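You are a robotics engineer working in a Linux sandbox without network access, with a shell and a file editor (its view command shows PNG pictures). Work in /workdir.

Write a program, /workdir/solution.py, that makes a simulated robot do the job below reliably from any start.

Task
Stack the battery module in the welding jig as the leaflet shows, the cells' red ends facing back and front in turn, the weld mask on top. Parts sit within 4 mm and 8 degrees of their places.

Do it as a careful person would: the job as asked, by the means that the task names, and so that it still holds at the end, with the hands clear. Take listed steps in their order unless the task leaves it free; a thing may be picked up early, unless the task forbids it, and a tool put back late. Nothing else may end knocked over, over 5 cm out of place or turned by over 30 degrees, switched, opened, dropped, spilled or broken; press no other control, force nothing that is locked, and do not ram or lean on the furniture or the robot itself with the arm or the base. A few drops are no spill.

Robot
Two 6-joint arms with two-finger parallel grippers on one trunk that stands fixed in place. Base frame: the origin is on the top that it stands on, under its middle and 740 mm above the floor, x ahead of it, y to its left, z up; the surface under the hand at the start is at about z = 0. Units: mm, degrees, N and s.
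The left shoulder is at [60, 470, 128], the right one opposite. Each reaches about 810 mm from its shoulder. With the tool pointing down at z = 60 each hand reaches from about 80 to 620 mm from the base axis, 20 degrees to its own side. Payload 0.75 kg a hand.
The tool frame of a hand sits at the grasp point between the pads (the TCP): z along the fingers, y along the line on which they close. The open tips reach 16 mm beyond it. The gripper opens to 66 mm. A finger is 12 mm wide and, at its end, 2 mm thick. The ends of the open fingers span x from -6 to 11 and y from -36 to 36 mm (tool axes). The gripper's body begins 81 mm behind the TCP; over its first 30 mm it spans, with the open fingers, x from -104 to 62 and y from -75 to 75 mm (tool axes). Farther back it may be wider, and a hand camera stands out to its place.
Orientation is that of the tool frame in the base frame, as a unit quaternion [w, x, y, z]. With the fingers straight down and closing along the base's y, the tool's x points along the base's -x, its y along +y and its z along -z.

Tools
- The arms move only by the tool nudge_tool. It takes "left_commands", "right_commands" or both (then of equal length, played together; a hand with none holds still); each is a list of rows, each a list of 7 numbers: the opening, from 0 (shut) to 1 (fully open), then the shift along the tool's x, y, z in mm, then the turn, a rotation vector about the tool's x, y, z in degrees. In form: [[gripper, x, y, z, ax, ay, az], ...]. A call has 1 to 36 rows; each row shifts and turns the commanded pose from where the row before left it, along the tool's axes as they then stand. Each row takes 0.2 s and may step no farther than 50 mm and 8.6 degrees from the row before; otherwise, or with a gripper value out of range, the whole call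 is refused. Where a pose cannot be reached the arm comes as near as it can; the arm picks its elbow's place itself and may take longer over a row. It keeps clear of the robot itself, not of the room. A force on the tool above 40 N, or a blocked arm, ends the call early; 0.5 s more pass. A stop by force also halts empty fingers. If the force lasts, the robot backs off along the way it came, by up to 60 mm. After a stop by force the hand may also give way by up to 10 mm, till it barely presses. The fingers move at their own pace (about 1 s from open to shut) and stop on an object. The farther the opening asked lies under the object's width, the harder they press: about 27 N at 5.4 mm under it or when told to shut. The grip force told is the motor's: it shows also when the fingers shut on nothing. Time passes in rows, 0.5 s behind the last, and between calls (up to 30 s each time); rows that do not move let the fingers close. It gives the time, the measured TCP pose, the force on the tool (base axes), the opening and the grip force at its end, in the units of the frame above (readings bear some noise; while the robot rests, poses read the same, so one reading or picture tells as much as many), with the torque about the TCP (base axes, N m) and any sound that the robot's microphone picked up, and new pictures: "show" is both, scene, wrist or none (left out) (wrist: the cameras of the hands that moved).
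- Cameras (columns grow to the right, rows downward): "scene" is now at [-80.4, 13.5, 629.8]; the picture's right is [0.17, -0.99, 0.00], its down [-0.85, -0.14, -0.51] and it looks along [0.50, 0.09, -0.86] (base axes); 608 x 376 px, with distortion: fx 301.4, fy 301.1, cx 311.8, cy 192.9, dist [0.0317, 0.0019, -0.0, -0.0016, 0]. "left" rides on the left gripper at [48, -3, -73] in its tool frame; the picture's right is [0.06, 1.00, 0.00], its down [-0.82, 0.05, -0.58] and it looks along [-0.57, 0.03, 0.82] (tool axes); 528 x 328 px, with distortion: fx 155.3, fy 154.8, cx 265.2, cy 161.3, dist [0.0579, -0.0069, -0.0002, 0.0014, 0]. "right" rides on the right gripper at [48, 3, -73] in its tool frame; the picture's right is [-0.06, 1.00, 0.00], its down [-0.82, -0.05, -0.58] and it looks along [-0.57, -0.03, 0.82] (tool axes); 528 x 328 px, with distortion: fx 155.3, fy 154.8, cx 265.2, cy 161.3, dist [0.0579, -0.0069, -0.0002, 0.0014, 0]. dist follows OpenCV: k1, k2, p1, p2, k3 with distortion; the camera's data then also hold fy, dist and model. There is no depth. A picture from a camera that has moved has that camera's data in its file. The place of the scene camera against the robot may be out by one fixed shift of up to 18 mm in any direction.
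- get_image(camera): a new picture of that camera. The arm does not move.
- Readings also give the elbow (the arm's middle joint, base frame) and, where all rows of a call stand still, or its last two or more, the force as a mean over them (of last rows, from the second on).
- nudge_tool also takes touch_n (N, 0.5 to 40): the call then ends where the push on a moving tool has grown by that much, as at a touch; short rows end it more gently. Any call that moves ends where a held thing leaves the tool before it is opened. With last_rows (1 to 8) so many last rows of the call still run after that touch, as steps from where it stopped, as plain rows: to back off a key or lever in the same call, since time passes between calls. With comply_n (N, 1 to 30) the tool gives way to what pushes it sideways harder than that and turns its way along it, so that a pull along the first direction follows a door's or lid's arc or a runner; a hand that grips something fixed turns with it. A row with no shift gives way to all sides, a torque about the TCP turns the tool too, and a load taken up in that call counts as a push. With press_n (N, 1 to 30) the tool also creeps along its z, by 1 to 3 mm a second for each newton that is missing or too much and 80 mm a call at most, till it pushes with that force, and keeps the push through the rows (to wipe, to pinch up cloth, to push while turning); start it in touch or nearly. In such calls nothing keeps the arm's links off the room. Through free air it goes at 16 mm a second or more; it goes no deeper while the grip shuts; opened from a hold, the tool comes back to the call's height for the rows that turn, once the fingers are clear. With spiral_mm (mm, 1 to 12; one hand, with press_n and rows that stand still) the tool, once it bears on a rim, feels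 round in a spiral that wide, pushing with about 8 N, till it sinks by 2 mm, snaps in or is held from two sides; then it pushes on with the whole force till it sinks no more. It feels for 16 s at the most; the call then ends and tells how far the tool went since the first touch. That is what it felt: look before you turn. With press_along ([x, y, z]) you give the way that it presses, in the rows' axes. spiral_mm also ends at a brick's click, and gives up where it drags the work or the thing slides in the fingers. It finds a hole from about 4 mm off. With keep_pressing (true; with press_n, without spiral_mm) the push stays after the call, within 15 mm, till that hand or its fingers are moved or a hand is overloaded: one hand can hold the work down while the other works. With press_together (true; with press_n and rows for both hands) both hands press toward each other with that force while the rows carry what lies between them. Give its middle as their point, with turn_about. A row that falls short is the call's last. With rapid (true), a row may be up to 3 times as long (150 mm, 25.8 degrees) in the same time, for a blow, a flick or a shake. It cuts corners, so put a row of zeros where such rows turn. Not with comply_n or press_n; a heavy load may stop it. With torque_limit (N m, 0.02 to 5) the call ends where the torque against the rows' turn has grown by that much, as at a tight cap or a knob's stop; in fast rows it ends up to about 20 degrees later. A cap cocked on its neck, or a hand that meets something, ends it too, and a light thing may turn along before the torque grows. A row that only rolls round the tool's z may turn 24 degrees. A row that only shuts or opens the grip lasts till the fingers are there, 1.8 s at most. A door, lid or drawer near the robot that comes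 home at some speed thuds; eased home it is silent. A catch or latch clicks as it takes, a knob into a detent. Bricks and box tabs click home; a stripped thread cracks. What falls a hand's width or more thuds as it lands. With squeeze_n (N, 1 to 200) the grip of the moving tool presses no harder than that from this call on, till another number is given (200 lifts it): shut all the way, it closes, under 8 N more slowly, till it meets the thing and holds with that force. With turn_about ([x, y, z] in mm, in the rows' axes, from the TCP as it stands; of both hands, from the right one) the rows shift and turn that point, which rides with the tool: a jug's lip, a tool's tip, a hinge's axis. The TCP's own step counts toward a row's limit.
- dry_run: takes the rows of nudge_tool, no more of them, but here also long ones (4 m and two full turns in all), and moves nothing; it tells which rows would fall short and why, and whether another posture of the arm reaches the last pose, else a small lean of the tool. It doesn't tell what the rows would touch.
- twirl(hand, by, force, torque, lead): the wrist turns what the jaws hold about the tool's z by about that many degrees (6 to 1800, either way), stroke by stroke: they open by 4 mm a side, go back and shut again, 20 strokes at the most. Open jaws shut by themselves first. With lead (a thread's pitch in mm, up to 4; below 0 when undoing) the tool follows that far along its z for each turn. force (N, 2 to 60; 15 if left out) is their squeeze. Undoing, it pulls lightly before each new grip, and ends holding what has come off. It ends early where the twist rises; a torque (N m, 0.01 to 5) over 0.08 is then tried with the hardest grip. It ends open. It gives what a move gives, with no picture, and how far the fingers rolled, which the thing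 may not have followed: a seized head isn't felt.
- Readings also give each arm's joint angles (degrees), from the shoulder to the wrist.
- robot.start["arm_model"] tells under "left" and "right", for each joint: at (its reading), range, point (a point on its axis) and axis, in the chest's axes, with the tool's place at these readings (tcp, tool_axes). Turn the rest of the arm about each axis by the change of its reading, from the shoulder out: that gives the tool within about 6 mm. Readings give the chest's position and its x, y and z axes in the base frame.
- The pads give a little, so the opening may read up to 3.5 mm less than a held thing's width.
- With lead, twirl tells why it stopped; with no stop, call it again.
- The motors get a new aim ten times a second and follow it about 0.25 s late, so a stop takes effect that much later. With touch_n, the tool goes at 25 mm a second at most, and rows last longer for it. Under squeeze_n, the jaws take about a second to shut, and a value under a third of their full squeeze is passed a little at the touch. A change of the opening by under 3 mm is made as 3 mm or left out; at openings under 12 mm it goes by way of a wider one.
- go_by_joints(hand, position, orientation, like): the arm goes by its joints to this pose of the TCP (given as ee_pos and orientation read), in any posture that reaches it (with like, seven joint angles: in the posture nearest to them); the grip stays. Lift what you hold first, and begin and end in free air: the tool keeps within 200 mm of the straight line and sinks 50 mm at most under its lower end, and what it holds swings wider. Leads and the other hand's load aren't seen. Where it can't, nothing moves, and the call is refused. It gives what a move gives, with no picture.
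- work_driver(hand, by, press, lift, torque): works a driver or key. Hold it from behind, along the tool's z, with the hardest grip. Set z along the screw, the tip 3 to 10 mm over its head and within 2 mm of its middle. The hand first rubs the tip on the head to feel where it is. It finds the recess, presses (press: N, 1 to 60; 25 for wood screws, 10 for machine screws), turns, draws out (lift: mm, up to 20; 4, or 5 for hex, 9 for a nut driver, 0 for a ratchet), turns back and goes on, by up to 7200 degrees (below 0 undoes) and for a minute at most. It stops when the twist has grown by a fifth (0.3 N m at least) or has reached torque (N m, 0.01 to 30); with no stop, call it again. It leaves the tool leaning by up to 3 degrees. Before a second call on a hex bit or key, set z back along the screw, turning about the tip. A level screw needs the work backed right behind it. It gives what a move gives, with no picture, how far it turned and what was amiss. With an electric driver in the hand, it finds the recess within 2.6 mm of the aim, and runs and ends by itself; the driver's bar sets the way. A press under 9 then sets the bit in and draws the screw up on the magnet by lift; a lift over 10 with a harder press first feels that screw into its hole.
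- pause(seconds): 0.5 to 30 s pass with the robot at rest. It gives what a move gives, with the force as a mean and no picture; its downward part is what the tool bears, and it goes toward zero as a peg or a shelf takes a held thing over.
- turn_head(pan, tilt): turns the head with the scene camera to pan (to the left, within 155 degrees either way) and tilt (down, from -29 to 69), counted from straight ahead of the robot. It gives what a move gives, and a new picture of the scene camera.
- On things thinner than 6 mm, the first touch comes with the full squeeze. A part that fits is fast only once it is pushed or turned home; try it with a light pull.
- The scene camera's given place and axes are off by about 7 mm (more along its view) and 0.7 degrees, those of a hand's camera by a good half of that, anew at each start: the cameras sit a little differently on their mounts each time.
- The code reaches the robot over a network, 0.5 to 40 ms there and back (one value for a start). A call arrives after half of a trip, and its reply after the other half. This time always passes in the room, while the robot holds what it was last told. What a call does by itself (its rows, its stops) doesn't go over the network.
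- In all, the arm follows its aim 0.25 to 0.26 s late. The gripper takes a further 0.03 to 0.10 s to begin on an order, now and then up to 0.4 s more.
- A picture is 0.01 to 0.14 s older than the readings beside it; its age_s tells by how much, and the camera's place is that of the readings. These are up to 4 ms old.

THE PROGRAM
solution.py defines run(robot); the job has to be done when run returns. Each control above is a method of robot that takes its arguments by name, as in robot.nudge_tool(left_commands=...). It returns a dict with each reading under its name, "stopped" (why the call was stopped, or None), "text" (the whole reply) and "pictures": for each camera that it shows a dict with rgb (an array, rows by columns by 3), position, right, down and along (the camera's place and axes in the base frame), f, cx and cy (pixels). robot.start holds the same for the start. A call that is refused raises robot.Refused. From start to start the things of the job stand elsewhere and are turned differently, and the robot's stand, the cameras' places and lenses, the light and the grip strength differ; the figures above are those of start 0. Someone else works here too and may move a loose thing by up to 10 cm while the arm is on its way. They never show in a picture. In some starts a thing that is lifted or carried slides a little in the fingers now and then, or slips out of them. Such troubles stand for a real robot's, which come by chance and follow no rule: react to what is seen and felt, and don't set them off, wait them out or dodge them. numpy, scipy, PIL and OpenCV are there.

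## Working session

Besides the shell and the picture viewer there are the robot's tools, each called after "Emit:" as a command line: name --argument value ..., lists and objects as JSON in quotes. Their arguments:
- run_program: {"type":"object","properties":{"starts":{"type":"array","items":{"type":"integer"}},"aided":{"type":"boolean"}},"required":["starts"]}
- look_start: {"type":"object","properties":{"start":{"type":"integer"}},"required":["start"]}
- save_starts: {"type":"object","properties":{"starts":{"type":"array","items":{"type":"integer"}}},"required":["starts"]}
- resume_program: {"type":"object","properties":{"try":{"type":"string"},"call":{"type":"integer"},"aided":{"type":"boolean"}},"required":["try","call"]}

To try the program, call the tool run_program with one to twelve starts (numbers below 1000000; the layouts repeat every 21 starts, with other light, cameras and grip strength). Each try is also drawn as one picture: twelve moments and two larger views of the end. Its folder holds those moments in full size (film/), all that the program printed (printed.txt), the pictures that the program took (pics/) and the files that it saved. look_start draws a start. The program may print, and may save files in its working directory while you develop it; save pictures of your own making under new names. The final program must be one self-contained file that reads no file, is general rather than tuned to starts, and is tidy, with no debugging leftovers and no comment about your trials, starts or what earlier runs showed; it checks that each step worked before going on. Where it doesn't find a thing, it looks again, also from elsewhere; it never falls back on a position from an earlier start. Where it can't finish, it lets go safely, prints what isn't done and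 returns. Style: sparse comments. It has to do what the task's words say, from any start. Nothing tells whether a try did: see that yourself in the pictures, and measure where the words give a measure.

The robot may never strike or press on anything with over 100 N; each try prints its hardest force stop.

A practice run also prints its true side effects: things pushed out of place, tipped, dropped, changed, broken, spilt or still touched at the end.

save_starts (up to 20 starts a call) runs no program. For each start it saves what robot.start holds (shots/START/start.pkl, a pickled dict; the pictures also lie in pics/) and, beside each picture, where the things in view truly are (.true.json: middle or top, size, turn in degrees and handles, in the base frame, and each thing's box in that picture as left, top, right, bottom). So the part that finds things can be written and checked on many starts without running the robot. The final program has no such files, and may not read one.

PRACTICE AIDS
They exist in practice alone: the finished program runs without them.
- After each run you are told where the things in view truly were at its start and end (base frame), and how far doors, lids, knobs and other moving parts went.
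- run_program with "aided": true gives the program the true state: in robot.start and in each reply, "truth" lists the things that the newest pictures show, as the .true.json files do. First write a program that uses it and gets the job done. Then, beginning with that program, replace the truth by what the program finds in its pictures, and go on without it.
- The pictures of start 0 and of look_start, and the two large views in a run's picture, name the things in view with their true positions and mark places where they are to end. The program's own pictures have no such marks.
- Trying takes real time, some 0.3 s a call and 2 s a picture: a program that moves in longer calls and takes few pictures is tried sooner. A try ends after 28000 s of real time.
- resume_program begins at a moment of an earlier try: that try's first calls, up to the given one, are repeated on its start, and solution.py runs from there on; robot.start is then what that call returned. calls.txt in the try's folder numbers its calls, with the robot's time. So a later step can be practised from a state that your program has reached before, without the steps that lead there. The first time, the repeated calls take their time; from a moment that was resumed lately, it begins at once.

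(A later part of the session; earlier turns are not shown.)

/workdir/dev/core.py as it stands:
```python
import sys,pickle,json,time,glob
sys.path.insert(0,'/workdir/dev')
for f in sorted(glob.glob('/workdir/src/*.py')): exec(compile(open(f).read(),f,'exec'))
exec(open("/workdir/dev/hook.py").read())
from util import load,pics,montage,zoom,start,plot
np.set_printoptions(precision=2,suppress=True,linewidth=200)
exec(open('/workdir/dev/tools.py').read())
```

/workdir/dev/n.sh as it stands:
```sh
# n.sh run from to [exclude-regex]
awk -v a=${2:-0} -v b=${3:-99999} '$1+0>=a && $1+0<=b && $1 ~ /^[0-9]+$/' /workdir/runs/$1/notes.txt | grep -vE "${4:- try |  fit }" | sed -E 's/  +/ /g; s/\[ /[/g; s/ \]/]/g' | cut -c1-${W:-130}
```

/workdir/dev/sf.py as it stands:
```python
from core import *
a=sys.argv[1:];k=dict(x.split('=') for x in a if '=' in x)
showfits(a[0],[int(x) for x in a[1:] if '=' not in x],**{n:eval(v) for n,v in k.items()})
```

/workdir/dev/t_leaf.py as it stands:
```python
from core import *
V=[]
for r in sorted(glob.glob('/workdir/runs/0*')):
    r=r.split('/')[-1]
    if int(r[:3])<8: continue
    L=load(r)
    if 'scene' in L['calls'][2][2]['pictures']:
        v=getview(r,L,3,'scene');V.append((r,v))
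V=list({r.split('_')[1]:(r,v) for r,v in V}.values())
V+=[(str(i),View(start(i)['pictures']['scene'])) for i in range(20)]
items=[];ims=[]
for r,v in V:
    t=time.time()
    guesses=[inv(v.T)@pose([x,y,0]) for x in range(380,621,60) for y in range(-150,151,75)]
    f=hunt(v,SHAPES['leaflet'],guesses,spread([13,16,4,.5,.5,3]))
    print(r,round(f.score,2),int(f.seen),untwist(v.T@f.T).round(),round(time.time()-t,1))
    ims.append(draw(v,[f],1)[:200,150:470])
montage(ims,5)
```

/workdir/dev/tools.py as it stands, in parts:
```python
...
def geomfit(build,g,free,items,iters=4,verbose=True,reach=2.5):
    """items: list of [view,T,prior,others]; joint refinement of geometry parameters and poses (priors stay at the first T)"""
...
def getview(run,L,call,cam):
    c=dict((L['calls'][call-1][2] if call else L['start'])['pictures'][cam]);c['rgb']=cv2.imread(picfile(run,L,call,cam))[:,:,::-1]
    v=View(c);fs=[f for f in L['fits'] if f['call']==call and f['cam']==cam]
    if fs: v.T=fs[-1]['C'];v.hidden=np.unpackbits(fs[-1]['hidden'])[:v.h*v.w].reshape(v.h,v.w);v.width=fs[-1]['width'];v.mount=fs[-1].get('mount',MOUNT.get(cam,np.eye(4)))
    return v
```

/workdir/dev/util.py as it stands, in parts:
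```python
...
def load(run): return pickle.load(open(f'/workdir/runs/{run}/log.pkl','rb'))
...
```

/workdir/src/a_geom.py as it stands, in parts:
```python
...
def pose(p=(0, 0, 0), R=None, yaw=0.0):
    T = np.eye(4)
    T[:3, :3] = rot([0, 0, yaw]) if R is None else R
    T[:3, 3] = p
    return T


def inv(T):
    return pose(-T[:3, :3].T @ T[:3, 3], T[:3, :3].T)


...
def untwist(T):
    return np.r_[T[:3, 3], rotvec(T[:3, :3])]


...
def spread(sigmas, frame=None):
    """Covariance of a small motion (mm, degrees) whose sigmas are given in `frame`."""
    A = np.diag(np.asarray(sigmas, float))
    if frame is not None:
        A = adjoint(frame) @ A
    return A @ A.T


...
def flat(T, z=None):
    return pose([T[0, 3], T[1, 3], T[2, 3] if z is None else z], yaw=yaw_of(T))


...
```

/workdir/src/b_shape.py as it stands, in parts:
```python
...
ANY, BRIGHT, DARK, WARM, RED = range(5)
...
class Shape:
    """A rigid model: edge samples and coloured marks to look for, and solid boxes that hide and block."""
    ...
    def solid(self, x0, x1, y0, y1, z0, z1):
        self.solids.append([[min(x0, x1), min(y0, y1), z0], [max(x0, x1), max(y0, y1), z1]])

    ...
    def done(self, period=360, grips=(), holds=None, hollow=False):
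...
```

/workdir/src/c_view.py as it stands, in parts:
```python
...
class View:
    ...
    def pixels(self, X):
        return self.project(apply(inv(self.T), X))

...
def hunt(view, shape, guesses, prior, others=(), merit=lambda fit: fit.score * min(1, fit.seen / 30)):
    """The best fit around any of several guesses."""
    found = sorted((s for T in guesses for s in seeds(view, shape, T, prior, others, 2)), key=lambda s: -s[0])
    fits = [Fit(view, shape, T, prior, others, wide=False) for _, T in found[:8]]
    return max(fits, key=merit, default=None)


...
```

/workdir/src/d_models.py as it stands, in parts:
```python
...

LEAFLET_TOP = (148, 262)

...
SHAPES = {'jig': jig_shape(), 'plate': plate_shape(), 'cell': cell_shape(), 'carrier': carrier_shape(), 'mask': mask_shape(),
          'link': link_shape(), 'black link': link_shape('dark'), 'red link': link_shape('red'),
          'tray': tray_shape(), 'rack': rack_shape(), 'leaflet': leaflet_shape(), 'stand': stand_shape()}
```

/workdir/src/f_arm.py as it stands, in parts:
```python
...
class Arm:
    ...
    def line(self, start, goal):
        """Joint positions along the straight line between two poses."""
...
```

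View /workdir/pics/a.png

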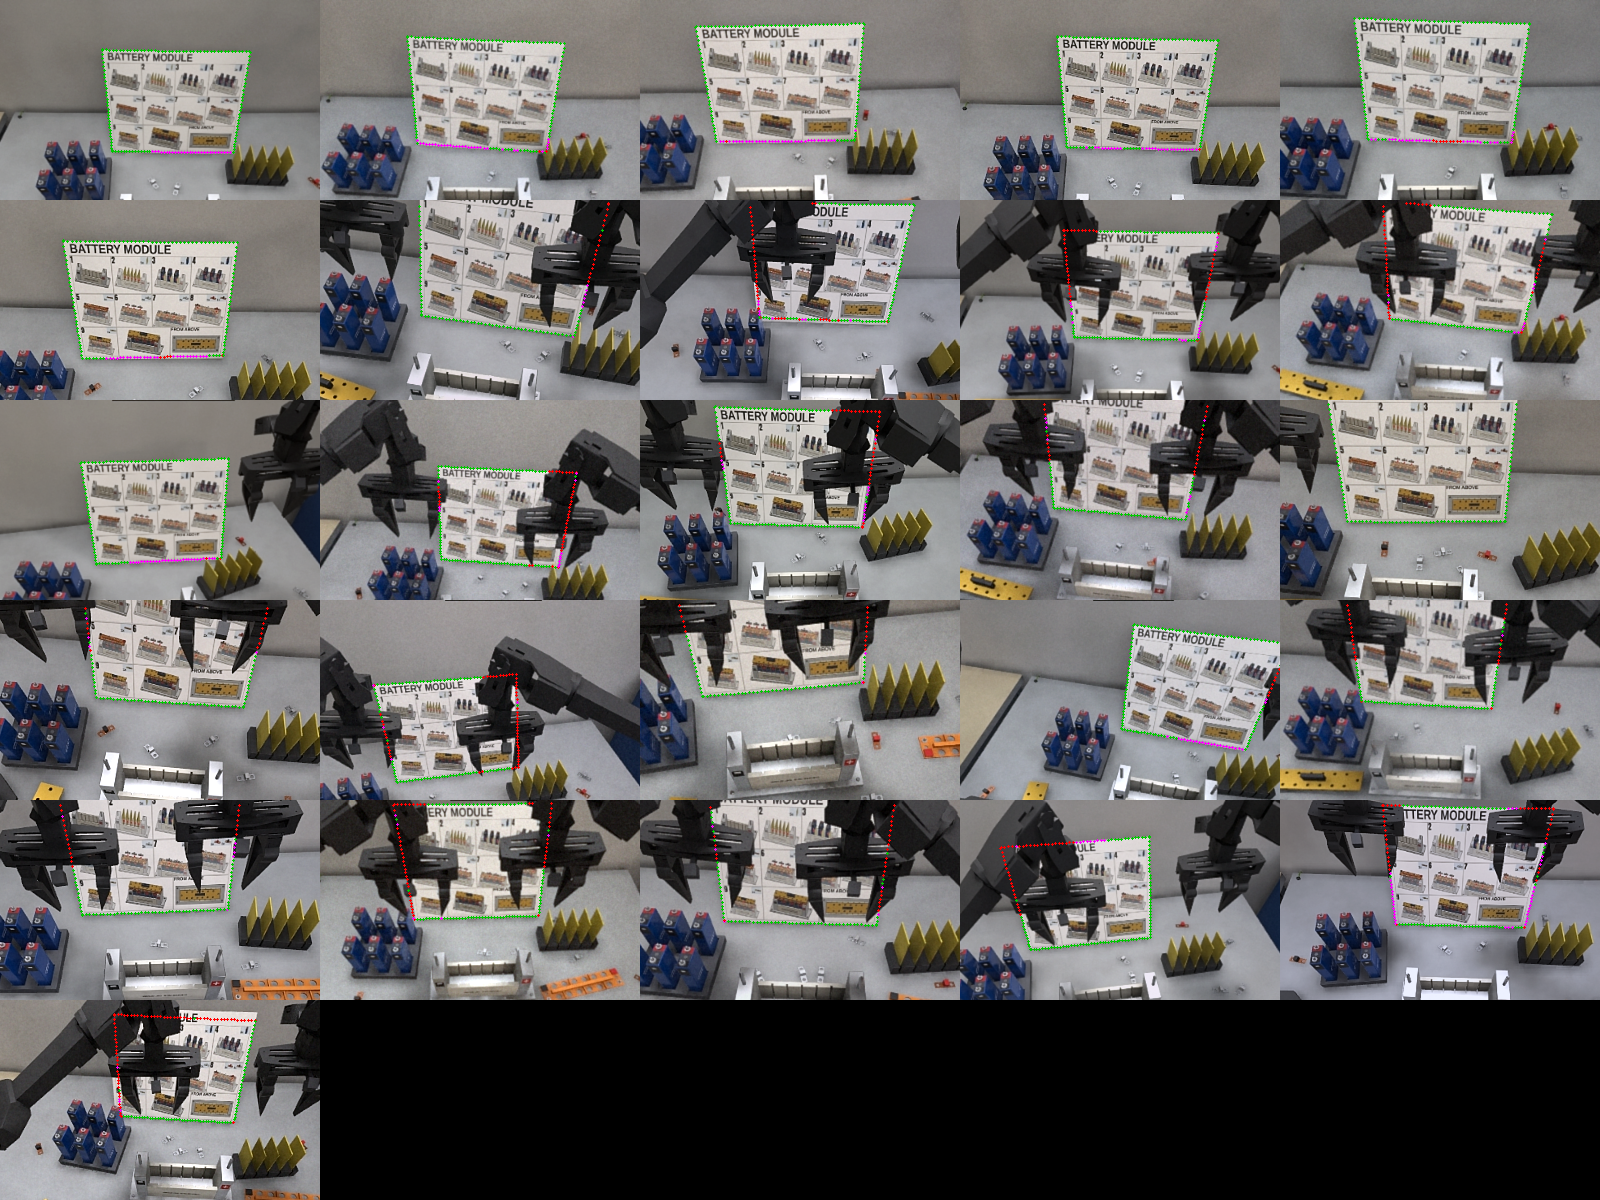

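```bash
cd /workdir/dev; cat >> t_leaf.py <<'E'
def leaf(g):
    s=Shape(10);X,Z,W=g['X'],g['Z'],g['W'];s.solid(0,1,0,1,0,1)
    s.line((0,-W,5),(0,W,5),(-1,0,0),BRIGHT);s.line((X,-W,Z),(X,W,Z),(0,0,1),BRIGHT)
    for e in(-1,1): s.line((0,e*W,5),(X,e*W,Z),(0,e,0),BRIGHT)
    return s.done(hollow=True)
items=[]
for r,v in V[:6]:
    f=hunt(v,SHAPES['leaflet'],[inv(v.T)@pose([x,y,0]) for x in range(380,621,60) for y in range(-150,151,75)],spread([13,16,4,.5,.5,3]))
    L=load(r);C=L['fits'][4]['C']
    items.append([v,inv(v.T)@flat(v.T@f.T,0),spread([10,10,2,.3,.3,3]),()])
g,fits=geomfit(leaf,dict(X=148,Z=262,W=211),['X','Z','W'],items,6,reach=4)
E
sed -i 's/^for r,v in V:/for r,v in V[:1]:/' t_leaf.py; python t_leaf.py; cd ..; W=150 bash dev/n.sh 016_start9 0 9999 ' try |  fit |sink|leads|confirm|peck|tipped|slid|grip miss|width|checkpoint'
```

```text
016_start2 0.69 148 [464. -35.   7.   1.   1.  -1.] 0.9
X=151.01(1.41) Z=265.42(0.83) W=211.68(0.38)
  scores [0.66 0.62 0.64 0.65 0.61 0.64]
X=151.52(1.42) Z=265.81(0.82) W=211.48(0.37)
  scores [0.81 0.79 0.82 0.83 0.81 0.86]
3 jig 0.63 256.82
3 sweep tray 0.72 [282. 340. 0. 0. 0. 0.]
3 sweep rack 0.70 [303. -284. 0. 0. 0. 0.]
3 sweep carrier 0.99 [270. -476. 0. 0. 0. 76.]
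3 sweep mask 0.99 [21. 310. 0. 0. 0. 80.]
11 offsets left 4 [-0.3 -0.2 0. 1.7 -1.4 8.7] [151.3 20.5 -0.1 -0. 0. -0.9]
20 offsets right 4 [-1.7 -0.4 -0.5 3.1 1.8 2.9] [150.9 20.6 -0.2 -0. -0. -0.9]
39 carry plate right 2.70 [0. -32.3 12. 0. 0. 0.] lean 0.00 3 0.00
69 entry 58.60 0 -4.01 -3.83 [-0.4 -0.3 -0. 0.1 -0.3 0.1]
74 seat 0.29 0.36 [-1.1 -0.1 -0.3 0.4 0.1 0.1]
78 placed plate True [0.2 -0.6 0. -0.1 0.3 0.1]
78 carry plate left 4.89 [0. 64.6 12. 0. 0. 0.] lean 0.00 3 0.00
112 entry 58.60 0 -6.63 -6.62 [-0.7 1.1 0. -0.1 0. -0.2]
117 seat 1.01 1.05 [-0.2 0.7 -1. -0. -0.1 0.1]
121 placed plate True [0.2 0.3 -0.1 0.2 0.3 0.2]
121 carry plate right 2.89 [0. 32.3 12. 0. 0. 0.] lean 0.00 3 0.00
150 entry 58.60 0 -4.32 -4.28 [0.1 -0.4 -0. 0.3 -0.1 0.2]
155 seat 0.31 0.37 [0.1 -0.7 -0.3 -0.1 -0.1 -0.2]
159 placed plate True [-0. -0.1 0.2 -0.1 0. 0.1]
159 carry plate right 3.10 [0. 0. 12. 0. 0. 0.] lean 0.00 3 0.00
180 entry 58.60 0 -6.13 -5.94 [0.6 -0.2 0. 0.4 -0.3 0.2]
185 seat 0.18 0.46 [-0.8 -0.1 -0.2 0.4 0.5 -0.1]
189 placed plate True [0. -0.3 -0. -0.1 0. 0.1]
189 carry plate right 3.33 [0. -32.3 12. 0. 0. 0.] lean 0.00 3 0.00
207 entry 58.60 0 -6.15 -6.06 [-0.1 0.9 -0. 0. -0.2 0.]
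212 seat 0.15 0.30 [-0.6 -0.4 -0.1 0.1 0.3 0.1]
216 placed plate True [-0.3 -0.3 1.3 -0.1 -0.7 0.3]
216 carry plate right 3.58 [0. -64.6 12. 0. 0. 0.] lean 0.00 3 0.00
240 entry 58.60 0 -6.46 -6.35 [-1. -0.3 -0. -0. -0.2 0.2]
245 seat -0.10 0.03 [-0.4 -0.4 0.1 0.2 0.2 -0.2]
249 placed plate True [-0.1 -0.3 -0.2 -0.2 -0.1 -0.1]
249 carry cell left 3.95 [0. 80.8 12. 0. 0. 0.] lean 0.00 56 0.00
270 entry 108 0 -11.49 -11.30 [-2.8 1.6 -0. 0.2 0.3 -0.]
277 entry 58.60 0 -13.76 -13.54 [-0.5 1.1 -0. 0.3 0.3 0.]
281 seat 2.32 2.57 [0. 1.5 -2.3 0.3 0.4 -0.1]
284 seat 1.98 2.24 [-0.4 1.7 -2. 0.5 0.3 -0.1]
287 seat 1.93 2.23 [-0.9 1.6 -1.9 0.6 0.3 -0.]
290 seat 1.88 2.00 [-0.8 1.6 -1.9 0.1 0.2 0.1]
293 seat 1.71 1.82 [-1. 1.9 -1.7 0.2 0.1 0.1]
296 seat 1.71 1.80 [-0.2 1. -1.7 -0.1 0.2 -0.3]
301 placed cell True [0.2 0.2 1. -0.2 0.3 -0.2]
301 carry cell left 3.47 [0. 16.1 12. 0. 0. 0.] lean 0.00 56 0.00
322 entry 102 0 -15.59 -15.48 [-1.6 -0.5 -0. -0.1 0.2 -0.3]
331 entry 58.60 0 -11.81 -11.67 [-0.7 1. -0. 0.5 0.1 -0.5]
336 seat 0.88 0.90 [0.2 1. -0.9 -0.1 -0. -0.4]
340 placed cell True [0.1 0.2 0.3 -0.2 0.2 0.4]
340 carry cell left 4.34 [0. -48.4 12. 0. 0. 0.] lean 0.00 56 0.00
359 entry 102 0 -17.11 -17.03 [-1.6 -0.2 -0. -0.3 0. -0.2]
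366 entry 58.60 0 -12.92 -12.87 [-0.7 0.7 -0. 0.1 0.1 -0.]
371 seat 0.90 1.01 [0.5 1.4 -0.9 0.2 -0.1 -0.1]
375 placed cell True [-0. 0.1 0.6 0.1 0. 0.2]
375 carry cell left 4.16 [0. 48.4 12. 0. 0. 180.] lean 0.00 56 0.00
391 shifted cell 0.19 0.49 [-0.4 0.1 7.1 -0.2 -1.4 -0.3]
403 entry 102 0 -15.10 -14.97 [-0.2 -0.6 0. -0.2 0.2 -0.3]
411 entry 58.60 0 -12.14 -12.08 [-1.3 -0. -0. 0.2 -0. -0.1]
416 seat 2.06 2.33 [-0.8 1.7 -2.1 0.6 0.2 -0.2]
419 seat 1.20 1.34 [-1. 0.6 -1.2 0.2 0.2 -0.2]
423 placed cell True [-0.4 -0.4 0.4 0.5 -0.6 -0.3]
423 carry cell left 4.39 [0. -16.1 12. 0. 0. 180.] lean 0.00 56 0.00
435 shifted cell 0.23 0.57 [-0.2 0. 13.1 -0.1 0.4 0.]
445 entry 102 0 -18.19 -18.01 [-2.5 -0.9 0. -0.1 0.3 -0.2]
456 entry 58.60 0 -13.70 -13.60 [-0.4 -0.4 0. -0.2 0.1 -0.1]
460 seat 0.87 0.92 [0.7 0.6 -0.9 -0.1 0. -0.2]
464 placed cell True [-0.2 0. -0.2 -0.2 -0.1 0.1]
464 carry cell left 6.54 [0. -80.8 12. 0. 0. 180.] lean 10.00 56 0.00
490 entry 108 0 -0.28 -0.12 [-0.3 3.2 -0. 0.5 -0.1 0.2]
506 entry 108 1 -7.33 -7.08 [2.1 -0.4 0. -0.8 -0.1 -0.3]
515 entry 58.60 0 -14.55 -14.52 [-1. -0.4 0. -0.1 -0. -0.2]
519 seat 0.85 1.04 [0.3 0.1 -0.9 -0.1 0.3 -0.]
523 placed cell True [-0.1 -0.1 0.5 0.2 -0.3 -0.1]
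523 carry carrier right 6.96 [0. 0. 120.6 0. 0. 0.] lean 0.00 10.20 0.00
532 TROUBLE the fingers did not get the carrier
535 carry carrier right 6.97 [0. 0. 120.6 0. 0. 0.] lean 10.00 10.20 0.00
563 entry 39.40 0 -7.19 -6.97 [-0.1 -0.4 0. -0. -0.3 -0.1]
567 seat 0.82 1.36 [-0.6 -0.4 -0.8 -0.2 0. 0.1]
571 placed carrier True [0.2 0.2 0.4 0.3 0.1 -0.1]
571 carry link left 8.11 [18. 64.6 125.2 0. 0. 0.] lean 10.00 10 0.00
576 TROUBLE the link is not where it should be
578 carry link right 8.87 [18. 64.6 125.2 0. 0. 0.] lean 30.00 10 0.00
607 entry 6.80 0 -6.20 -5.91 [-0.8 0.7 -0. 0.5 0.6 -0.2]
609 seat 0.57 0.64 [-1.7 -1.8 -0.6 0. 0.5 -0.1]
611 TROUBLE a pose is out of reach
612 carry link right 4.74 [18. 0. 125.2 0. 0. 0.] lean 0.00 10 0.00
636 entry 6.80 0 -5.31 -5.21 [-0.1 -0.9 0. 0.1 0.5 0.]
638 seat 1.53 1.92 [-0.3 -1.2 -1.5 -0.8 0.6 0.2]
641 seat 1.73 1.97 [-0. -0. -1.7 -0.5 0.4 0.2]
644 seat 1.87 2.04 [-0.1 -1.5 -1.9 -0.3 0.4 0.2]
647 seat 2.28 2.71 [1.3 0.8 -2.3 -0.8 0.7 0.1]
650 seat 2.12 2.28 [0.7 -0.8 -2.1 -0.3 0.3 0.2]
653 seat 1.94 2.09 [1.4 0.4 -1.9 -0.2 0.4 0.2]
658 placed link True [-0.7 0.7 0.9 -0.1 -0.2 -0.3]
658 carry link right 6.41 [18. -64.6 125.2 0. 0. 0.] lean 0.00 10 0.00
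662 TROUBLE the link is not where it should be
664 carry link right 6.97 [18. -64.6 125.2 0. 0. 0.] lean 0.00 10 0.00
666 TROUBLE the link is not where it should be
672 carry link left 8.66 [18. -64.6 125.2 0. 0. 0.] lean 20.00 10 0.00
687 held thing not seen
701 entry 6.80 0 -4.73 -4.62 [-0.3 0.5 -0. -0.1 0.7 0.4]
703 seat 0.61 0.70 [-0.1 0.6 -0.6 -0. 0.6 0.3]
707 placed link True [0.1 0.9 -0.8 -0.3 0. -0.2]
712 carry link right 7.40 [-18. 32.3 125.2 0. 0. 0.] lean 10.00 10 0.00
726 shifted link 0.41 0.48 [2.3 -0. -0.2 0.2 -4.4 -0.2]
740 entry 6.80 0 -4.84 -4.75 [-0.2 -1.7 0. -0.2 -0.2 0.]
742 seat 2.35 2.58 [0.3 -0.2 -2.3 -0.5 0.2 0.2]
745 seat 2.42 2.65 [1.2 -0.6 -2.4 -0.5 0.2 -0.1]
748 seat 2.09 2.24 [1. -1.9 -2.1 -0.3 0.2 -0.1]
751 seat 2.22 2.43 [1.7 0.2 -2.2 -0.4 0.2 -0.]
754 seat 2.20 2.47 [1.2 -1.4 -2.2 -0.6 0.3 -0.]
757 seat 2.16 2.38 [1.2 -0.6 -2.2 -0.4 0.3 0.2]
762 placed link True [-0. -0.1 0.9 -0.1 -0.6 0.]
766 carry link right 6.04 [-18. -32.3 125.2 0. 0. 0.] lean 0.00 10 0.00
790 entry 6.80 0 -5.98 -5.92 [0.1 -0.2 0. -0. -0.4 -0.2]
792 seat 0.61 0.90 [0.2 -1.1 -0.6 -0.5 -0.5 0.4]
796 placed link True [-0.4 -0.2 0.5 0.1 0.2 -0.1]
796 carry black link left 6.95 [-18. 96.9 125.2 0. 0. 0.] lean 0.00 10 0.00
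816 entry 6.80 0 -5.47 -5.35 [-0.1 -0.8 0. 0.3 -0. -0.2]
818 seat 1.28 1.53 [0.1 0.2 -1.3 0.5 0.3 0.1]
822 placed black link True [0.3 -1. 0.7 0.1 0. -0.2]
822 carry red link right 3.76 [-18. -96.9 125.2 0. 0. 0.] lean 0.00 10 0.00
846 entry 6.80 0 -5.33 -5.26 [-0.1 -0.4 0. 0.1 0.3 0.1]
848 seat 1.39 1.57 [-0.1 -1.2 -1.4 -0.4 0.1 0.3]
851 seat 1.62 1.71 [-0.5 -0.2 -1.6 -0.2 -0.1 0.2]
854 seat 1.56 1.77 [-1.3 -1.6 -1.6 -0.4 0.2 0.5]
857 seat 1.45 1.84 [-0.4 1.2 -1.5 -0.9 0. 0.2]
860 seat 1.34 1.54 [-0.4 -0.3 -1.3 -0.5 -0. 0.2]
863 seat 1.39 1.58 [0.6 -0. -1.4 -0.4 0.3 0.6]
869 placed red link False [0. 0. 0. 0. 0. 0.]
869 TROUBLE the red link is not where it should be
891 STOPPED stopped in row 7 (right hand): the force on the tool passed its limit at 48 N (the readings are from after the stop); the commanded pose i
891 TROUBLE the right arm stopped: stopped in row 7 (right hand): the force on the tool passed its limit at 48 N (the readings are from after the stop
908 STOPPED stopped in row 7 (right hand): the force on the tool passed its limit at 46 N (the readings are from after the stop); the commanded pose i
908 TROUBLE the right arm stopped: stopped in row 7 (right hand): the force on the tool passed its limit at 46 N (the readings are from after the stop
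925 STOPPED stopped in row 7 (right hand): the force on the tool passed its limit at 40 N (the readings are from after the stop); the commanded pose i
925 TROUBLE the right arm stopped: stopped in row 7 (right hand): the force on the tool passed its limit at 40 N (the readings are from after the stop
942 STOPPED stopped in row 7 (right hand): the force on the tool passed its limit at 46 N (the readings are from after the stop); the commanded pose i
942 TROUBLE the right arm stopped: stopped in row 7 (right hand): the force on the tool passed its limit at 46 N (the readings are from after the stop
959 STOPPED stopped in row 7 (right hand): the force on the tool passed its limit at 54 N (the readings are from after the stop); the commanded pose i
959 TROUBLE the right arm stopped: stopped in row 7 (right hand): the force on the tool passed its limit at 54 N (the readings are from after the stop
976 STOPPED stopped in row 7 (right hand): the force on the tool passed its limit at 40 N (the readings are from after the stop); the commanded pose i
976 TROUBLE the right arm stopped: stopped in row 7 (right hand): the force on the tool passed its limit at 40 N (the readings are from after the stop
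```

```bash
cd /workdir; sed -i 's/LEAFLET_TOP = (148, 262)/LEAFLET_TOP = (151.5, 266)/' src/d_models.py; W=130 bash dev/n.sh 016_start3 0 9999 ' try |  fit |sink|leads|peck|tipped|slid|grip miss|width|checkpoint|sweep' | awk '!($2=="entry" && $4==0 && $6<-1.5)' | cut -c1-100
```

```text
3 jig 0.49 232.98
13 offsets left 5 [0.8 0.2 -0.6 -0.9 0.4 -0.1] [244.3 18.3 -0.2 -0. -0. -0.8]
24 offsets right 5 [0.4 -0.5 0.1 -0.3 -1.5 5.2] [250.2 20.2 -0.2 -0. -0. -0.]
28 confirm link 0.56 102.37 0.90 [36.8 -178.8 0. 0. 0. 16.4]
30 confirm link 0.59 101.57 0.85 [379.4 -15.5 0. 0. 0. 56.6]
32 confirm link 0.28 89.87 -0.03 [160.1 -573.9 0. 0. 0. 89.9]
32 confirm link 0.26 88.02 0.30 [223. -643.1 0. 0. 0. 32.8]
35 confirm link 0.22 108.25 0.02 [176.6 628.6 0. 0. 0. 90.4]
35 confirm link 0.20 79.83 0.04 [234.9 668.9 0. 0. 0. 89.7]
37 confirm black link 0.68 112.55 1.00 [14.9 149.2 0. 0. 0. 163.9]
39 confirm link 0.31 132.53 0.19 [240.2 628.4 0. 0. 0. 90.2]
39 confirm link 0.07 89.66 0.10 [313.9 644.9 0. 0. 0. 0.4]
41 confirm link 0.24 84.77 0.21 [438.9 628.9 0. 0. 0. 90.3]
41 confirm link 0.26 105.77 0.08 [356.4 629.3 0. 0. 0. 89.]
43 confirm link 0.25 83.13 0.34 [509.5 628.8 0. 0. 0. 90.4]
43 confirm link 0.25 93.55 -0.11 [480.7 628.8 0. 0. 0. 89.5]
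46 confirm red link 0.69 112.35 0.91 [544.5 -319.6 0. 0. 0. 14.]
54 confirm link 0.67 103.31 0.81 [490.6 -257.1 0. 0. 0. 138.3]
59 confirm link 0.15 85.80 0.24 [610. 651.7 0. 0. 0. 99.1]
59 confirm link 0.30 110.63 -0.01 [573.1 629.4 0. 0. 0. 90.1]
64 confirm link 0.07 76.54 0.11 [587.8 288. 0. 0. 0. 63.9]
66 confirm link 0.13 84.64 0.39 [566.4 638. 0. 0. 0. 4.7]
66 confirm link 0.10 107.72 0.04 [512.2 633.3 0. 0. 0. 178.4]
72 confirm link 0.17 97.46 0.48 [594.5 645.9 0. 0. 0. 179.2]
72 confirm link 0.11 82.89 0.30 [625.7 646. 0. 0. 0. 0.1]
77 confirm link 0.70 99.28 1.00 [501.9 -382.1 0. 0. 0. 1.7]
79 confirm link 0.19 103.28 0.18 [625.7 -600.5 0. 0. 0. -0.]
79 confirm link 0.07 105.84 0.04 [652.9 -633.7 0. 0. 0. 41.1]
81 confirm link 0.76 42.35 0.67 [501.7 -383.5 0. 0. 0. 1.6]
83 confirm link 0.53 29.24 0.20 [440.1 -165. 0. 0. 0. 92.4]
85 confirm link 0.27 117.26 0.31 [590.4 -583.6 0. 0. 0. 90.1]
85 confirm link 0.21 102.47 0.13 [610.1 -583.6 0. 0. 0. 90.1]
87 confirm link 0.13 118.25 0.04 [615.4 -644.4 0. 0. 0. 53.1]
87 confirm link 0.18 102.13 -0.04 [619.9 -598.8 0. 0. 0. 114.8]
89 confirm link 0.15 87.19 0.14 [582.9 -600.6 0. 0. 0. 179.8]
89 confirm link 0.14 120.34 -0.13 [529.7 -605. 0. 0. 0. 90.1]
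93 confirm link 0.20 93.57 0.33 [578.7 -600.3 0. 0. 0. -0.9]
93 confirm link 0.14 88.02 -0.02 [578.2 -628.9 0. 0. 0. 95.5]
95 confirm link 0.20 74.77 0.02 [568.2 -609.3 0. 0. 0. -2.9]
95 confirm link 0.17 94.91 0.41 [552.6 -631.5 0. 0. 0. -0.5]
97 confirm link 0.14 81.20 0.59 [493.4 -601.3 0. 0. 0. -0.1]
97 confirm link 0.14 110.30 0.03 [426.8 -614.2 0. 0. 0. 134.9]
101 confirm link 0.67 86.39 0.75 [321.6 -307.2 0. 0. 0. 89.3]
101 carry plate right 3.78 [0. -32.3 12. 0. 0. 0.] lean 0.00 3 0.00
129 seat 0.62 0.82 [-0.2 -0.5 -0.6 0.2 -0.3 0.3]
133 placed plate True [0.5 -0.2 1.6 -0. 0.5 -0.1]
133 carry plate left 5.18 [0. 64.6 12. 0. 0. 0.] lean 0.00 3 0.00
162 seat 0.72 0.73 [-0.1 0.8 -0.7 0.2 -0. -0.2]
166 placed plate True [0.1 -0.3 0. -0. 0.1 0.1]
166 carry plate right 6.51 [0. 32.3 12. 0. 0. 0.] lean 10.00 3 0.00
200 seat 0.99 1.04 [-0.1 -0.6 -1. -0.5 -0.1 -0.2]
204 placed plate True [-0.2 -0.3 0.4 -0.2 -0.1 0.2]
204 carry plate right 4.14 [0. 0. 12. 0. 0. 0.] lean 0.00 3 0.00
235 seat 0.71 0.73 [0.1 -0.3 -0.7 0.2 -0. 0.1]
239 placed plate True [0.1 -0. 0.2 -0.1 -0. -0.]
239 carry plate right 4.33 [0. -32.3 12. 0. 0. 0.] lean 0.00 3 0.00
261 entry 58.60 0 0.44 0.51 [-1.3 -3.6 0. -0.7 -0.1 -0.1]
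274 entry 58.60 1 -3.90 -3.81 [-0.9 -0.4 -0. 0.3 0.2 0.4]
279 seat 0.69 1.02 [-0.3 -0.3 -0.7 0.3 -0.6 -0.1]
283 placed plate True [0.2 -0.1 0.1 0.1 0.2 0.1]
283 carry plate right 4.54 [0. -64.6 12. 0. 0. 0.] lean 0.00 3 0.00
310 seat 0.90 1.02 [0.3 -0.4 -0.9 -0. -0.2 -0.2]
314 placed plate True [0. -0.1 -0.1 0.1 0.1 0.]
314 carry cell left 4.99 [0. 80.8 12. 0. 0. 0.] lean 0.00 56 0.00
348 seat 1.68 1.70 [-0.6 0.9 -1.7 -0. -0. 0.2]
351 seat 1.62 1.63 [0.2 0.8 -1.6 0. -0. 0.]
354 seat 1.43 1.66 [-0.4 1.3 -1.4 0.3 0.3 0.1]
357 seat 1.31 1.39 [-0.4 1. -1.3 0.1 0.1 0.1]
360 seat 1.19 1.25 [-0.9 1.3 -1.2 0.2 0. 0.3]
364 placed cell True [0.1 -0.1 1.3 0.1 0.1 -0.3]
364 carry cell left 4.40 [0. 16.1 12. 0. 0. 0.] lean 0.00 56 0.00
404 seat 0.82 0.94 [-0.7 1.5 -0.8 0.1 0.2 -0.3]
408 placed cell True [0.3 0.1 0.2 -0. -0. 0.4]
408 carry cell left 7.06 [0. -48.4 12. 0. 0. 0.] lean 10.00 56 0.00
447 seat 0.56 0.62 [0. -0.1 -0.6 0.1 0.1 -0.1]
451 placed cell True [-0.2 0.2 0.6 -0.3 -0.1 0.2]
451 carry cell left 5.51 [0. 48.4 12. 0. 0. 180.] lean 0.00 56 0.00
488 seat 1.39 1.49 [-0.1 0.3 -1.4 -0.1 0.1 0.1]
491 seat 1.45 1.55 [0. 0.4 -1.5 -0.1 0.2 0.1]
494 seat 1.43 1.61 [0. 0.9 -1.4 0.3 0.2 0.1]
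497 seat 1.53 1.59 [-0.2 0.3 -1.5 -0.2 0. -0.]
500 seat 1.53 1.56 [-0.3 0.4 -1.5 -0. -0. 0.1]
503 seat 1.39 1.49 [-0.1 0.3 -1.4 -0.1 0.1 0.]
508 placed cell True [-0. -0.5 1. 0.4 0. -0.1]
508 carry cell left 5.33 [0. -16.1 12. 0. 0. 180.] lean 0.00 56 0.00
541 seat 0.64 0.71 [0.2 0.9 -0.6 -0.2 0. -0.2]
545 placed cell True [0.1 0. 0.4 -0.1 0.1 0.2]
545 carry cell left 9.59 [0. -80.8 12. 0. 0. 180.] lean 18.00 56 0.00
643 seat 1.50 1.61 [0.4 0.1 -1.5 0.2 0.1 -0.2]
646 seat 1.36 1.44 [0.4 -0.2 -1.4 0.1 0.1 -0.2]
649 seat 2.46 2.68 [0.2 -0.3 -2.5 0.4 0.2 -0.2]
652 seat 1.39 1.42 [0.4 -0.8 -1.4 -0.1 -0. -0.2]
655 seat 1.61 1.72 [0.3 -1. -1.6 -0.1 -0.2 -0.2]
658 seat 1.77 1.88 [0.2 -0.8 -1.8 0.1 0.2 -0.2]
659 TROUBLE the cell does not go down
676 seat -0.16 0.02 [-0.6 -0.7 0.2 -0.4 0.2 0.4]
680 placed cell True [0.4 0.3 -0.1 -0. -0.2 -0.2]
680 carry cell left 9.58 [0. -80.8 12. 0. 0. 180.] lean 18.00 56 0.00
719 seat 2.04 2.08 [-0.6 -0.8 -2. -0.1 -0. -0.1]
722 seat 1.18 1.25 [-0.4 -1.1 -1.2 -0.2 0.1 -0.]
726 placed cell True [-0.1 0.5 0.8 0.3 -0.2 -0.1]
726 carry carrier right 5.77 [0. 0. 120.6 0. 0. 0.] lean 0.00 10.20 0.00
761 seat 0.74 1.03 [-0.8 0.6 -0.7 0.1 0.2 0.2]
765 placed carrier True [0.6 -0.7 0.4 0.4 -0.4 -0.1]
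765 carry link left 9.84 [18. 64.6 125.2 0. 0. 0.] lean 10.00 10 0.00
782 held thing not seen
792 seat -0.09 -0.05 [-1.2 -0.8 0.1 -0. -0.2 -0.2]
796 placed link True [0.6 0.7 0.4 0.1 -0. 0.3]
796 carry link right 4.99 [18. 0. 125.2 0. 0. 0.] lean 0.00 10 0.00
831 seat 1.10 1.50 [-0.6 -1.5 -1.1 -0.9 -0.2 -0.1]
835 placed link True [-0. -1. 0.5 -0.3 -0.3 0.2]
835 carry link right 5.47 [18. -64.6 125.2 0. 0. 0.] lean 0.00 10 0.00
839 TROUBLE the link is not where it should be
841 carry link right 6.90 [18. -64.6 125.2 0. 0. 0.] lean 0.00 10 0.00
863 seat 0.51 0.74 [-0. -1.3 -0.5 -0.4 0.7 -0.]
867 placed link True [-0.4 0.2 0.4 -0.3 -0.1 0.]
867 carry link right 9.53 [-18. 32.3 125.2 0. 0. 0.] lean 30.00 10 0.00
896 seat -1.97 -1.91 [0.2 0.4 2. -0.1 -0.1 -0.2]
900 placed link True [-0.4 0.4 -0.5 -0.2 -0. -0.1]
904 confirm link 0.69 104.09 0.90 [320.4 -308. 0. 0. 0. 89.7]
904 carry link right 5.80 [-18. -32.3 125.2 0. 0. 0.] lean 0.00 10 0.00
934 seat 0.16 0.29 [-0. 0.5 -0.2 -0.2 -0.2 0.1]
938 placed link True [-0.4 -0.4 -0.2 -0.2 0.2 -0.]
938 carry black link left 5.54 [-18. 96.9 125.2 0. 0. 0.] lean 0.00 10 0.00
969 seat 1.11 1.27 [-0.2 1.1 -1.1 0.3 0.4 -0.2]
974 placed black link False [0. 0. 0. 0. 0. 0.]
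974 TROUBLE the black link is not where it should be
978 carry red link right 7.42 [-18. -96.9 125.2 0. 0. 0.] lean 0.00 10 0.00
1012 seat 2.01 2.32 [-1.5 -0.8 -2. -0.6 0.3 0.]
1015 seat 1.04 1.29 [-1.8 0. -1. -0.4 0.5 0.3]
1020 placed red link False [0. 0. 0. 0. 0. 0.]
1020 TROUBLE the red link is not where it should be
1024 carry mask left 1.84 [0. 0. 127.2 0. 0. 0.] lean 0.00 13.40 0.00
1056 seat -0.54 0.09 [-1. 0.7 0.5 0.3 0.2 0.2]
1060 placed mask True [0.6 -0.5 -0.3 -0. -0.1 -0.1]
```

```bash
cd /workdir; W=140 bash dev/n.sh 016_start9 523 533 ' try '; W=140 bash dev/n.sh 016_start9 572 580 ' try '; W=140 bash dev/n.sh 016_start9 659 688 ' try ';  W=140 bash dev/n.sh 016_start9 866 891 ' try '; W=140 bash dev/n.sh 016_start3 836 843 ' try '; W=140 bash dev/n.sh 016_start3 972 978 ' try '
```

```text
523 fit 240 jig 0.52 98 [-0.5 0.9 -0. 0.1 0.3 0.1] chi 2.44
523 fit 241 cell 0.59 124 [-0.1 -0.1 0.5 0.2 -0.3 -0.1] chi 0.67
523 placed cell True [-0.1 -0.1 0.5 0.2 -0.3 -0.1]
523 checkpoint 9
523 carry carrier right 6.96 [0. 0. 120.6 0. 0. 0.] lean 0.00 10.20 0.00
526 fit 242 carrier 0.70 270 [-0.2 1.7 1.6 -0.1 -0.1 -0.1] chi 1.99
528 fit 243 carrier 0.67 215 [-0. -0.1 0.1 0.1 0. -0.] chi 0.60
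531 grip miss [-0.6 -0.1 0.4 -0.3 0.1 -0.1]
532 width 17.80
532 TROUBLE the fingers did not get the carrier
574 fit 257 link 0.49 83 [0.1 0.6 -0.3 0.1 0. -0.1] chi 0.55
576 fit 258 link 0.41 87 [-0. 0.1 0.2 0.1 0. 0.2] chi 0.54
576 TROUBLE the link is not where it should be
578 carry link right 8.87 [18. 64.6 125.2 0. 0. 0.] lean 30.00 10 0.00
660 fit 293 link 0.46 101 [0.2 -0.5 0.3 0. 0. -0.2] chi 0.52
662 fit 294 link 0.39 91 [-0. 0. 0.4 -0. 0. 0.1] chi 0.65
662 TROUBLE the link is not where it should be
664 carry link right 6.97 [18. -64.6 125.2 0. 0. 0.] lean 0.00 10 0.00
666 fit 295 link 0.36 107 [0.3 0.5 0.3 0. -0. 0.1] chi 0.49
666 TROUBLE the link is not where it should be
670 leads link 1.00 [267. 58.] link 0.90 [315. -98.] link 0.27 [216. -29.] link 0.27 [276. 91.] link 0.20 [336. 1.] link 0.19 [234. 55.] lin
672 confirm link 0.68 111.62 0.92 [266.2 60.1 0. 0. 0. 133.]
672 fit 296 link 0.67 111 [-0. 0. -0.6 0.2 0. -0.] chi 0.82
672 carry link left 8.66 [18. -64.6 125.2 0. 0. 0.] lean 20.00 10 0.00
674 fit 297 link 0.44 67 [-0.7 0.8 -0.2 -0. 0. -0.2] chi 0.74
676 fit 298 link 0.43 73 [0.2 0.1 0.1 0. 0. 0.2] chi 0.52
684 grip miss [0.7 -0.7 0.4 -0. -0.3 0.2]
685 width 8.90
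687 fit 299 link held 0.23 62 [-0.4 -0. -0.4 -0.1 0.7 0.1] chi 0.70
687 held thing not seen
868 fit 382 jig 0.62 215 [-0.1 -0.4 -0.2 -0.1 0.1 -0.] chi 1.06
868 fit 383 red link 0.36 83 [-0.2 0.4 -0. 0.1 -0.1 -0.8] chi 1.06
869 fit 384 jig 0.62 216 [0. 0. 0.1 0. 0. 0.] chi 0.36
869 fit 385 red link 0.37 84 [-0.3 0.4 0.3 0.3 -0.5 -1.3] chi 0.40
869 placed red link False [0. 0. 0. 0. 0. 0.]
869 TROUBLE the red link is not where it should be
873 fit 386 jig 0.48 132 [0.1 -0.3 -0.4 0.1 -0.2 -0.1] chi 1.51
873 fit 387 red link 0.31 92 [0.7 -0.4 0.8 0.1 -0.1 -2.2] chi 0.82
875 fit 388 jig 0.47 134 [0.2 0.1 -0.2 0.1 -0.2 -0.] chi 1.23
875 fit 389 red link 0.32 93 [0.8 -0.6 1.6 0.9 -0.7 -1.8] chi 1.01
877 leads
879 fit 390 jig 0.55 110 [2.6 5.4 6.9 0.4 -0.6 -0.1] chi 1.32
879 leads
881 leads
884 leads
887 leads
890 leads
891 STOPPED stopped in row 7 (right hand): the force on the tool passed its limit at 48 N (the readings are from after the stop); the comman
891 TROUBLE the right arm stopped: stopped in row 7 (right hand): the force on the tool passed its limit at 48 N (the readings are from afte
837 fit 342 link 0.56 101 [-0.2 0.3 -0.6 0.1 0. 0.2] chi 0.83
839 fit 343 link 0.40 88 [0. 0. -0.3 -0.1 -0. 0.1] chi 0.48
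839 TROUBLE the link is not where it should be
841 carry link right 6.90 [18. -64.6 125.2 0. 0. 0.] lean 0.00 10 0.00
843 fit 344 link 0.58 93 [1. -0.2 0. -0. -0. -0.] chi 0.64
973 fit 395 jig 0.67 196 [0.4 -0.1 -0.1 -0. 0. 0.] chi 1.14
973 fit 396 black link 0.41 95 [-0.7 1.4 0.6 0. -0.1 -0.1] chi 1.89
974 fit 397 jig 0.63 212 [0. 0. 0. -0. 0. 0.] chi 0.51
974 fit 398 black link 0.40 95 [-0.6 1.5 0.7 0.4 -0.4 0.] chi 0.57
974 placed black link False [0. 0. 0. 0. 0. 0.]
974 TROUBLE the black link is not where it should be
978 fit 399 jig 0.64 155 [-0.2 0. -0.5 -0.1 -0.1 0.] chi 1.62
978 fit 400 black link 0.43 92 [1. -1.6 0.2 -0.5 -0.4 0.7] chi 0.74
978 checkpoint 2
978 carry red link right 7.42 [-18. -96.9 125.2 0. 0. 0.] lean 0.00 10 0.00
```

```bash
cd /workdir/dev; python - <<'E'
from core import *
L=load('016_start9')
for a in L['arms']:
    if 886<=a['call']<=893: print(a['call'],a['hand'],a['q'],a['command'],untwist(a['tool']))
print(L['calls'][890][2]['right_contact_force'],L['calls'][890][2]['right_elbow'])
E
sed -n 84,110p tools.py; python sf.py 016_start9 257 258 294 295 298 299 383 387 s=5 cols=4 "crop=(230,70,75,90)"
```

```text
886 left [  5.48   6.67  98.63  -1.96  87.63 -10.12] [ 6.23  6.41 98.77 -1.78 87.46 -9.46] [ 400.75  439.03  143.6    -9.38 -168.53   -1.18]
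887 left [  5.46   6.73  98.69  -1.97  87.56 -10.13] [ 6.23  6.41 98.77 -1.78 87.46 -9.46] [ 400.74  439.13  142.89   -9.37 -168.48   -1.18]
888 left [ -0.01 -21.74  94.11  -1.16  98.67  -9.56] [ -0.13 -21.13  93.23  -1.51  98.81  -9.  ] [324.04 468.89 322.94   0.53 169.18  -0.58]
889 right [16.99 14.89 88.28 -3.57 87.02 -3.13] [17.35 15.15 87.42 -3.3  87.1  -2.84] [ 434.71 -368.97  143.67   23.28 -167.57    2.75]
890 right [17.   14.89 88.34 -3.57 86.91 -3.11] [17.35 15.15 87.42 -3.3  87.1  -2.84] [ 434.81 -368.87  143.27   23.28 -167.62    2.74]
891 right [ 7.27 29.08 63.75 -2.39 99.31 -2.62] [ -0.22  38.55  49.66  -3.06 101.61  -2.8 ] [ 509.19 -423.36  157.58    8.14 -166.88   -0.09]
892 right [ 7.28 29.02 63.92 -2.51 99.05 -2.72] [ 7.27 29.08 63.75 -2.39 99.31 -2.62] [ 509.48 -423.66  157.15    8.29 -167.04    0.05]
893 right [ 81.7   -7.23 117.39  -5.18  59.55  -2.39] [ 81.17  -7.66 115.96  -3.1   60.31  -3.54] [ 124.3  -140.94  137.4  -110.85  130.73    6.99]
[-2.5, 0.4, 4.3] [255.9, -445.0, 360.8]
```

View /workdir/pics/a.png

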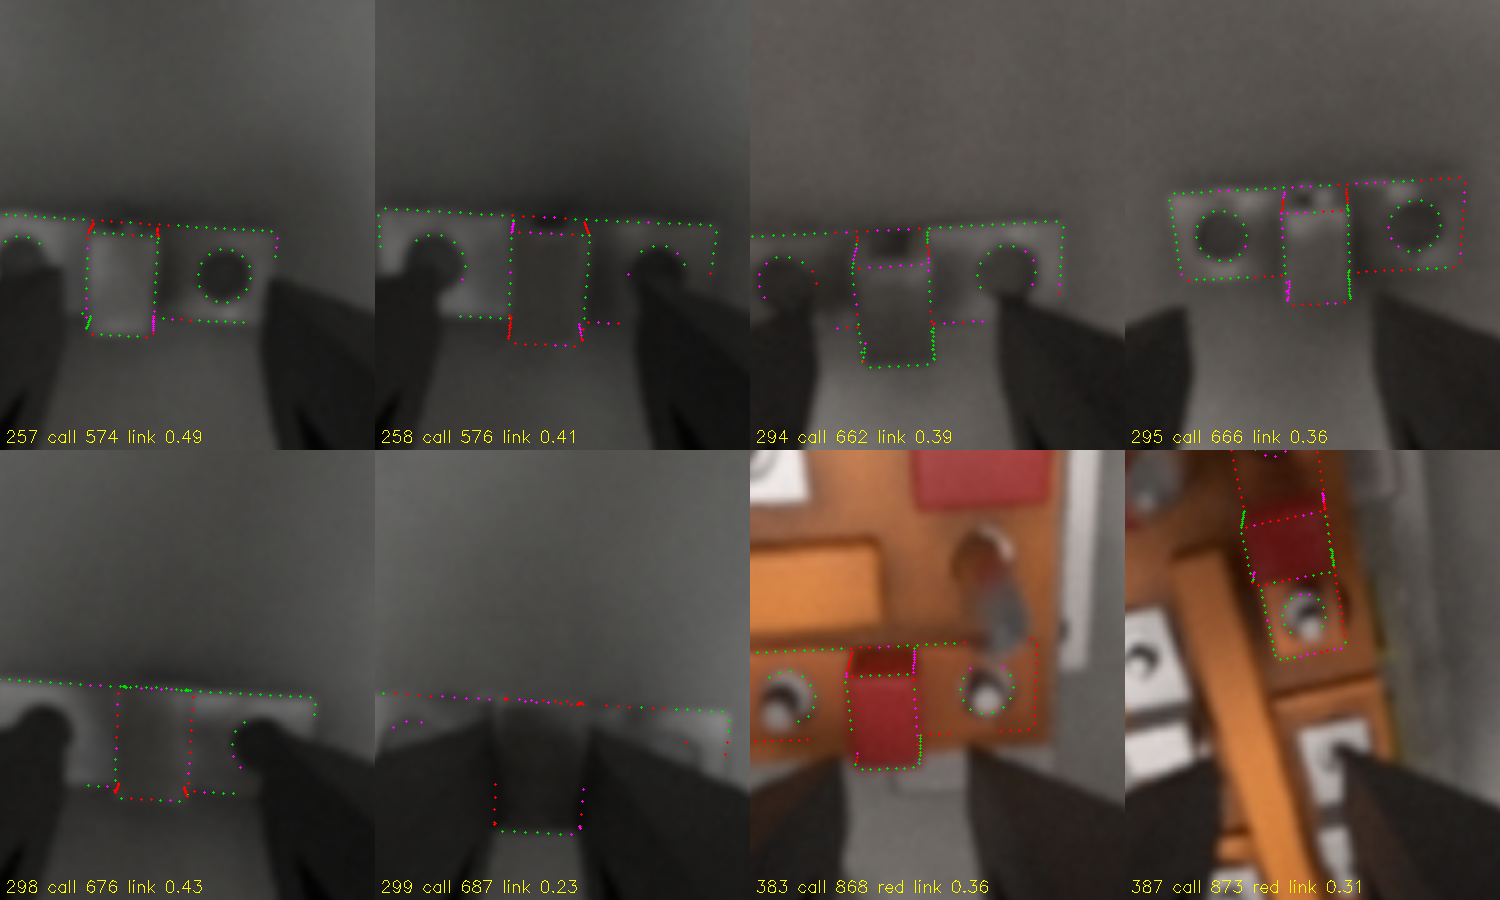

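```bash
cd /workdir/dev; ls ../runs/016_start9/film; python - <<'E'
from core import *
L=load('016_start9')
v=getview('016_start9',L,3,'scene');im=np.clip(v.rgb,0,255).astype('uint8').copy()
im=cv2.resize(im,None,fx=2,fy=2,interpolation=cv2.INTER_CUBIC)
for x in range(0,801,100):
    for y in range(-700,701,100):
        u=v.pixels(np.array([[x,y,0.]]))[0]*2+.5;cv2.circle(im,tuple(u.astype(int).tolist()),2,(255,0,255) if x%500 else (0,255,0),-1)
w=getview('016_start9',L,890,'right');w=cv2.resize(np.clip(w.rgb,0,255).astype('uint8'),(608,376))
f=cv2.imread(sorted(glob.glob('../runs/016_start9/film/*'))[-2])[:,:,::-1];f=cv2.resize(f,(608,376))
cv2.imwrite('../pics/a.png',np.vstack([im,np.hstack([w,f])])[:,:,::-1])
E
```

```text
00_0s.png
01_51s.png
02_95s.png
03_193s.png
04_302s.png
05_472s.png
06_653s.png
07_811s.png
08_1000s.png
09_1376s.png
10_1548s.png
11_1721s.png
```

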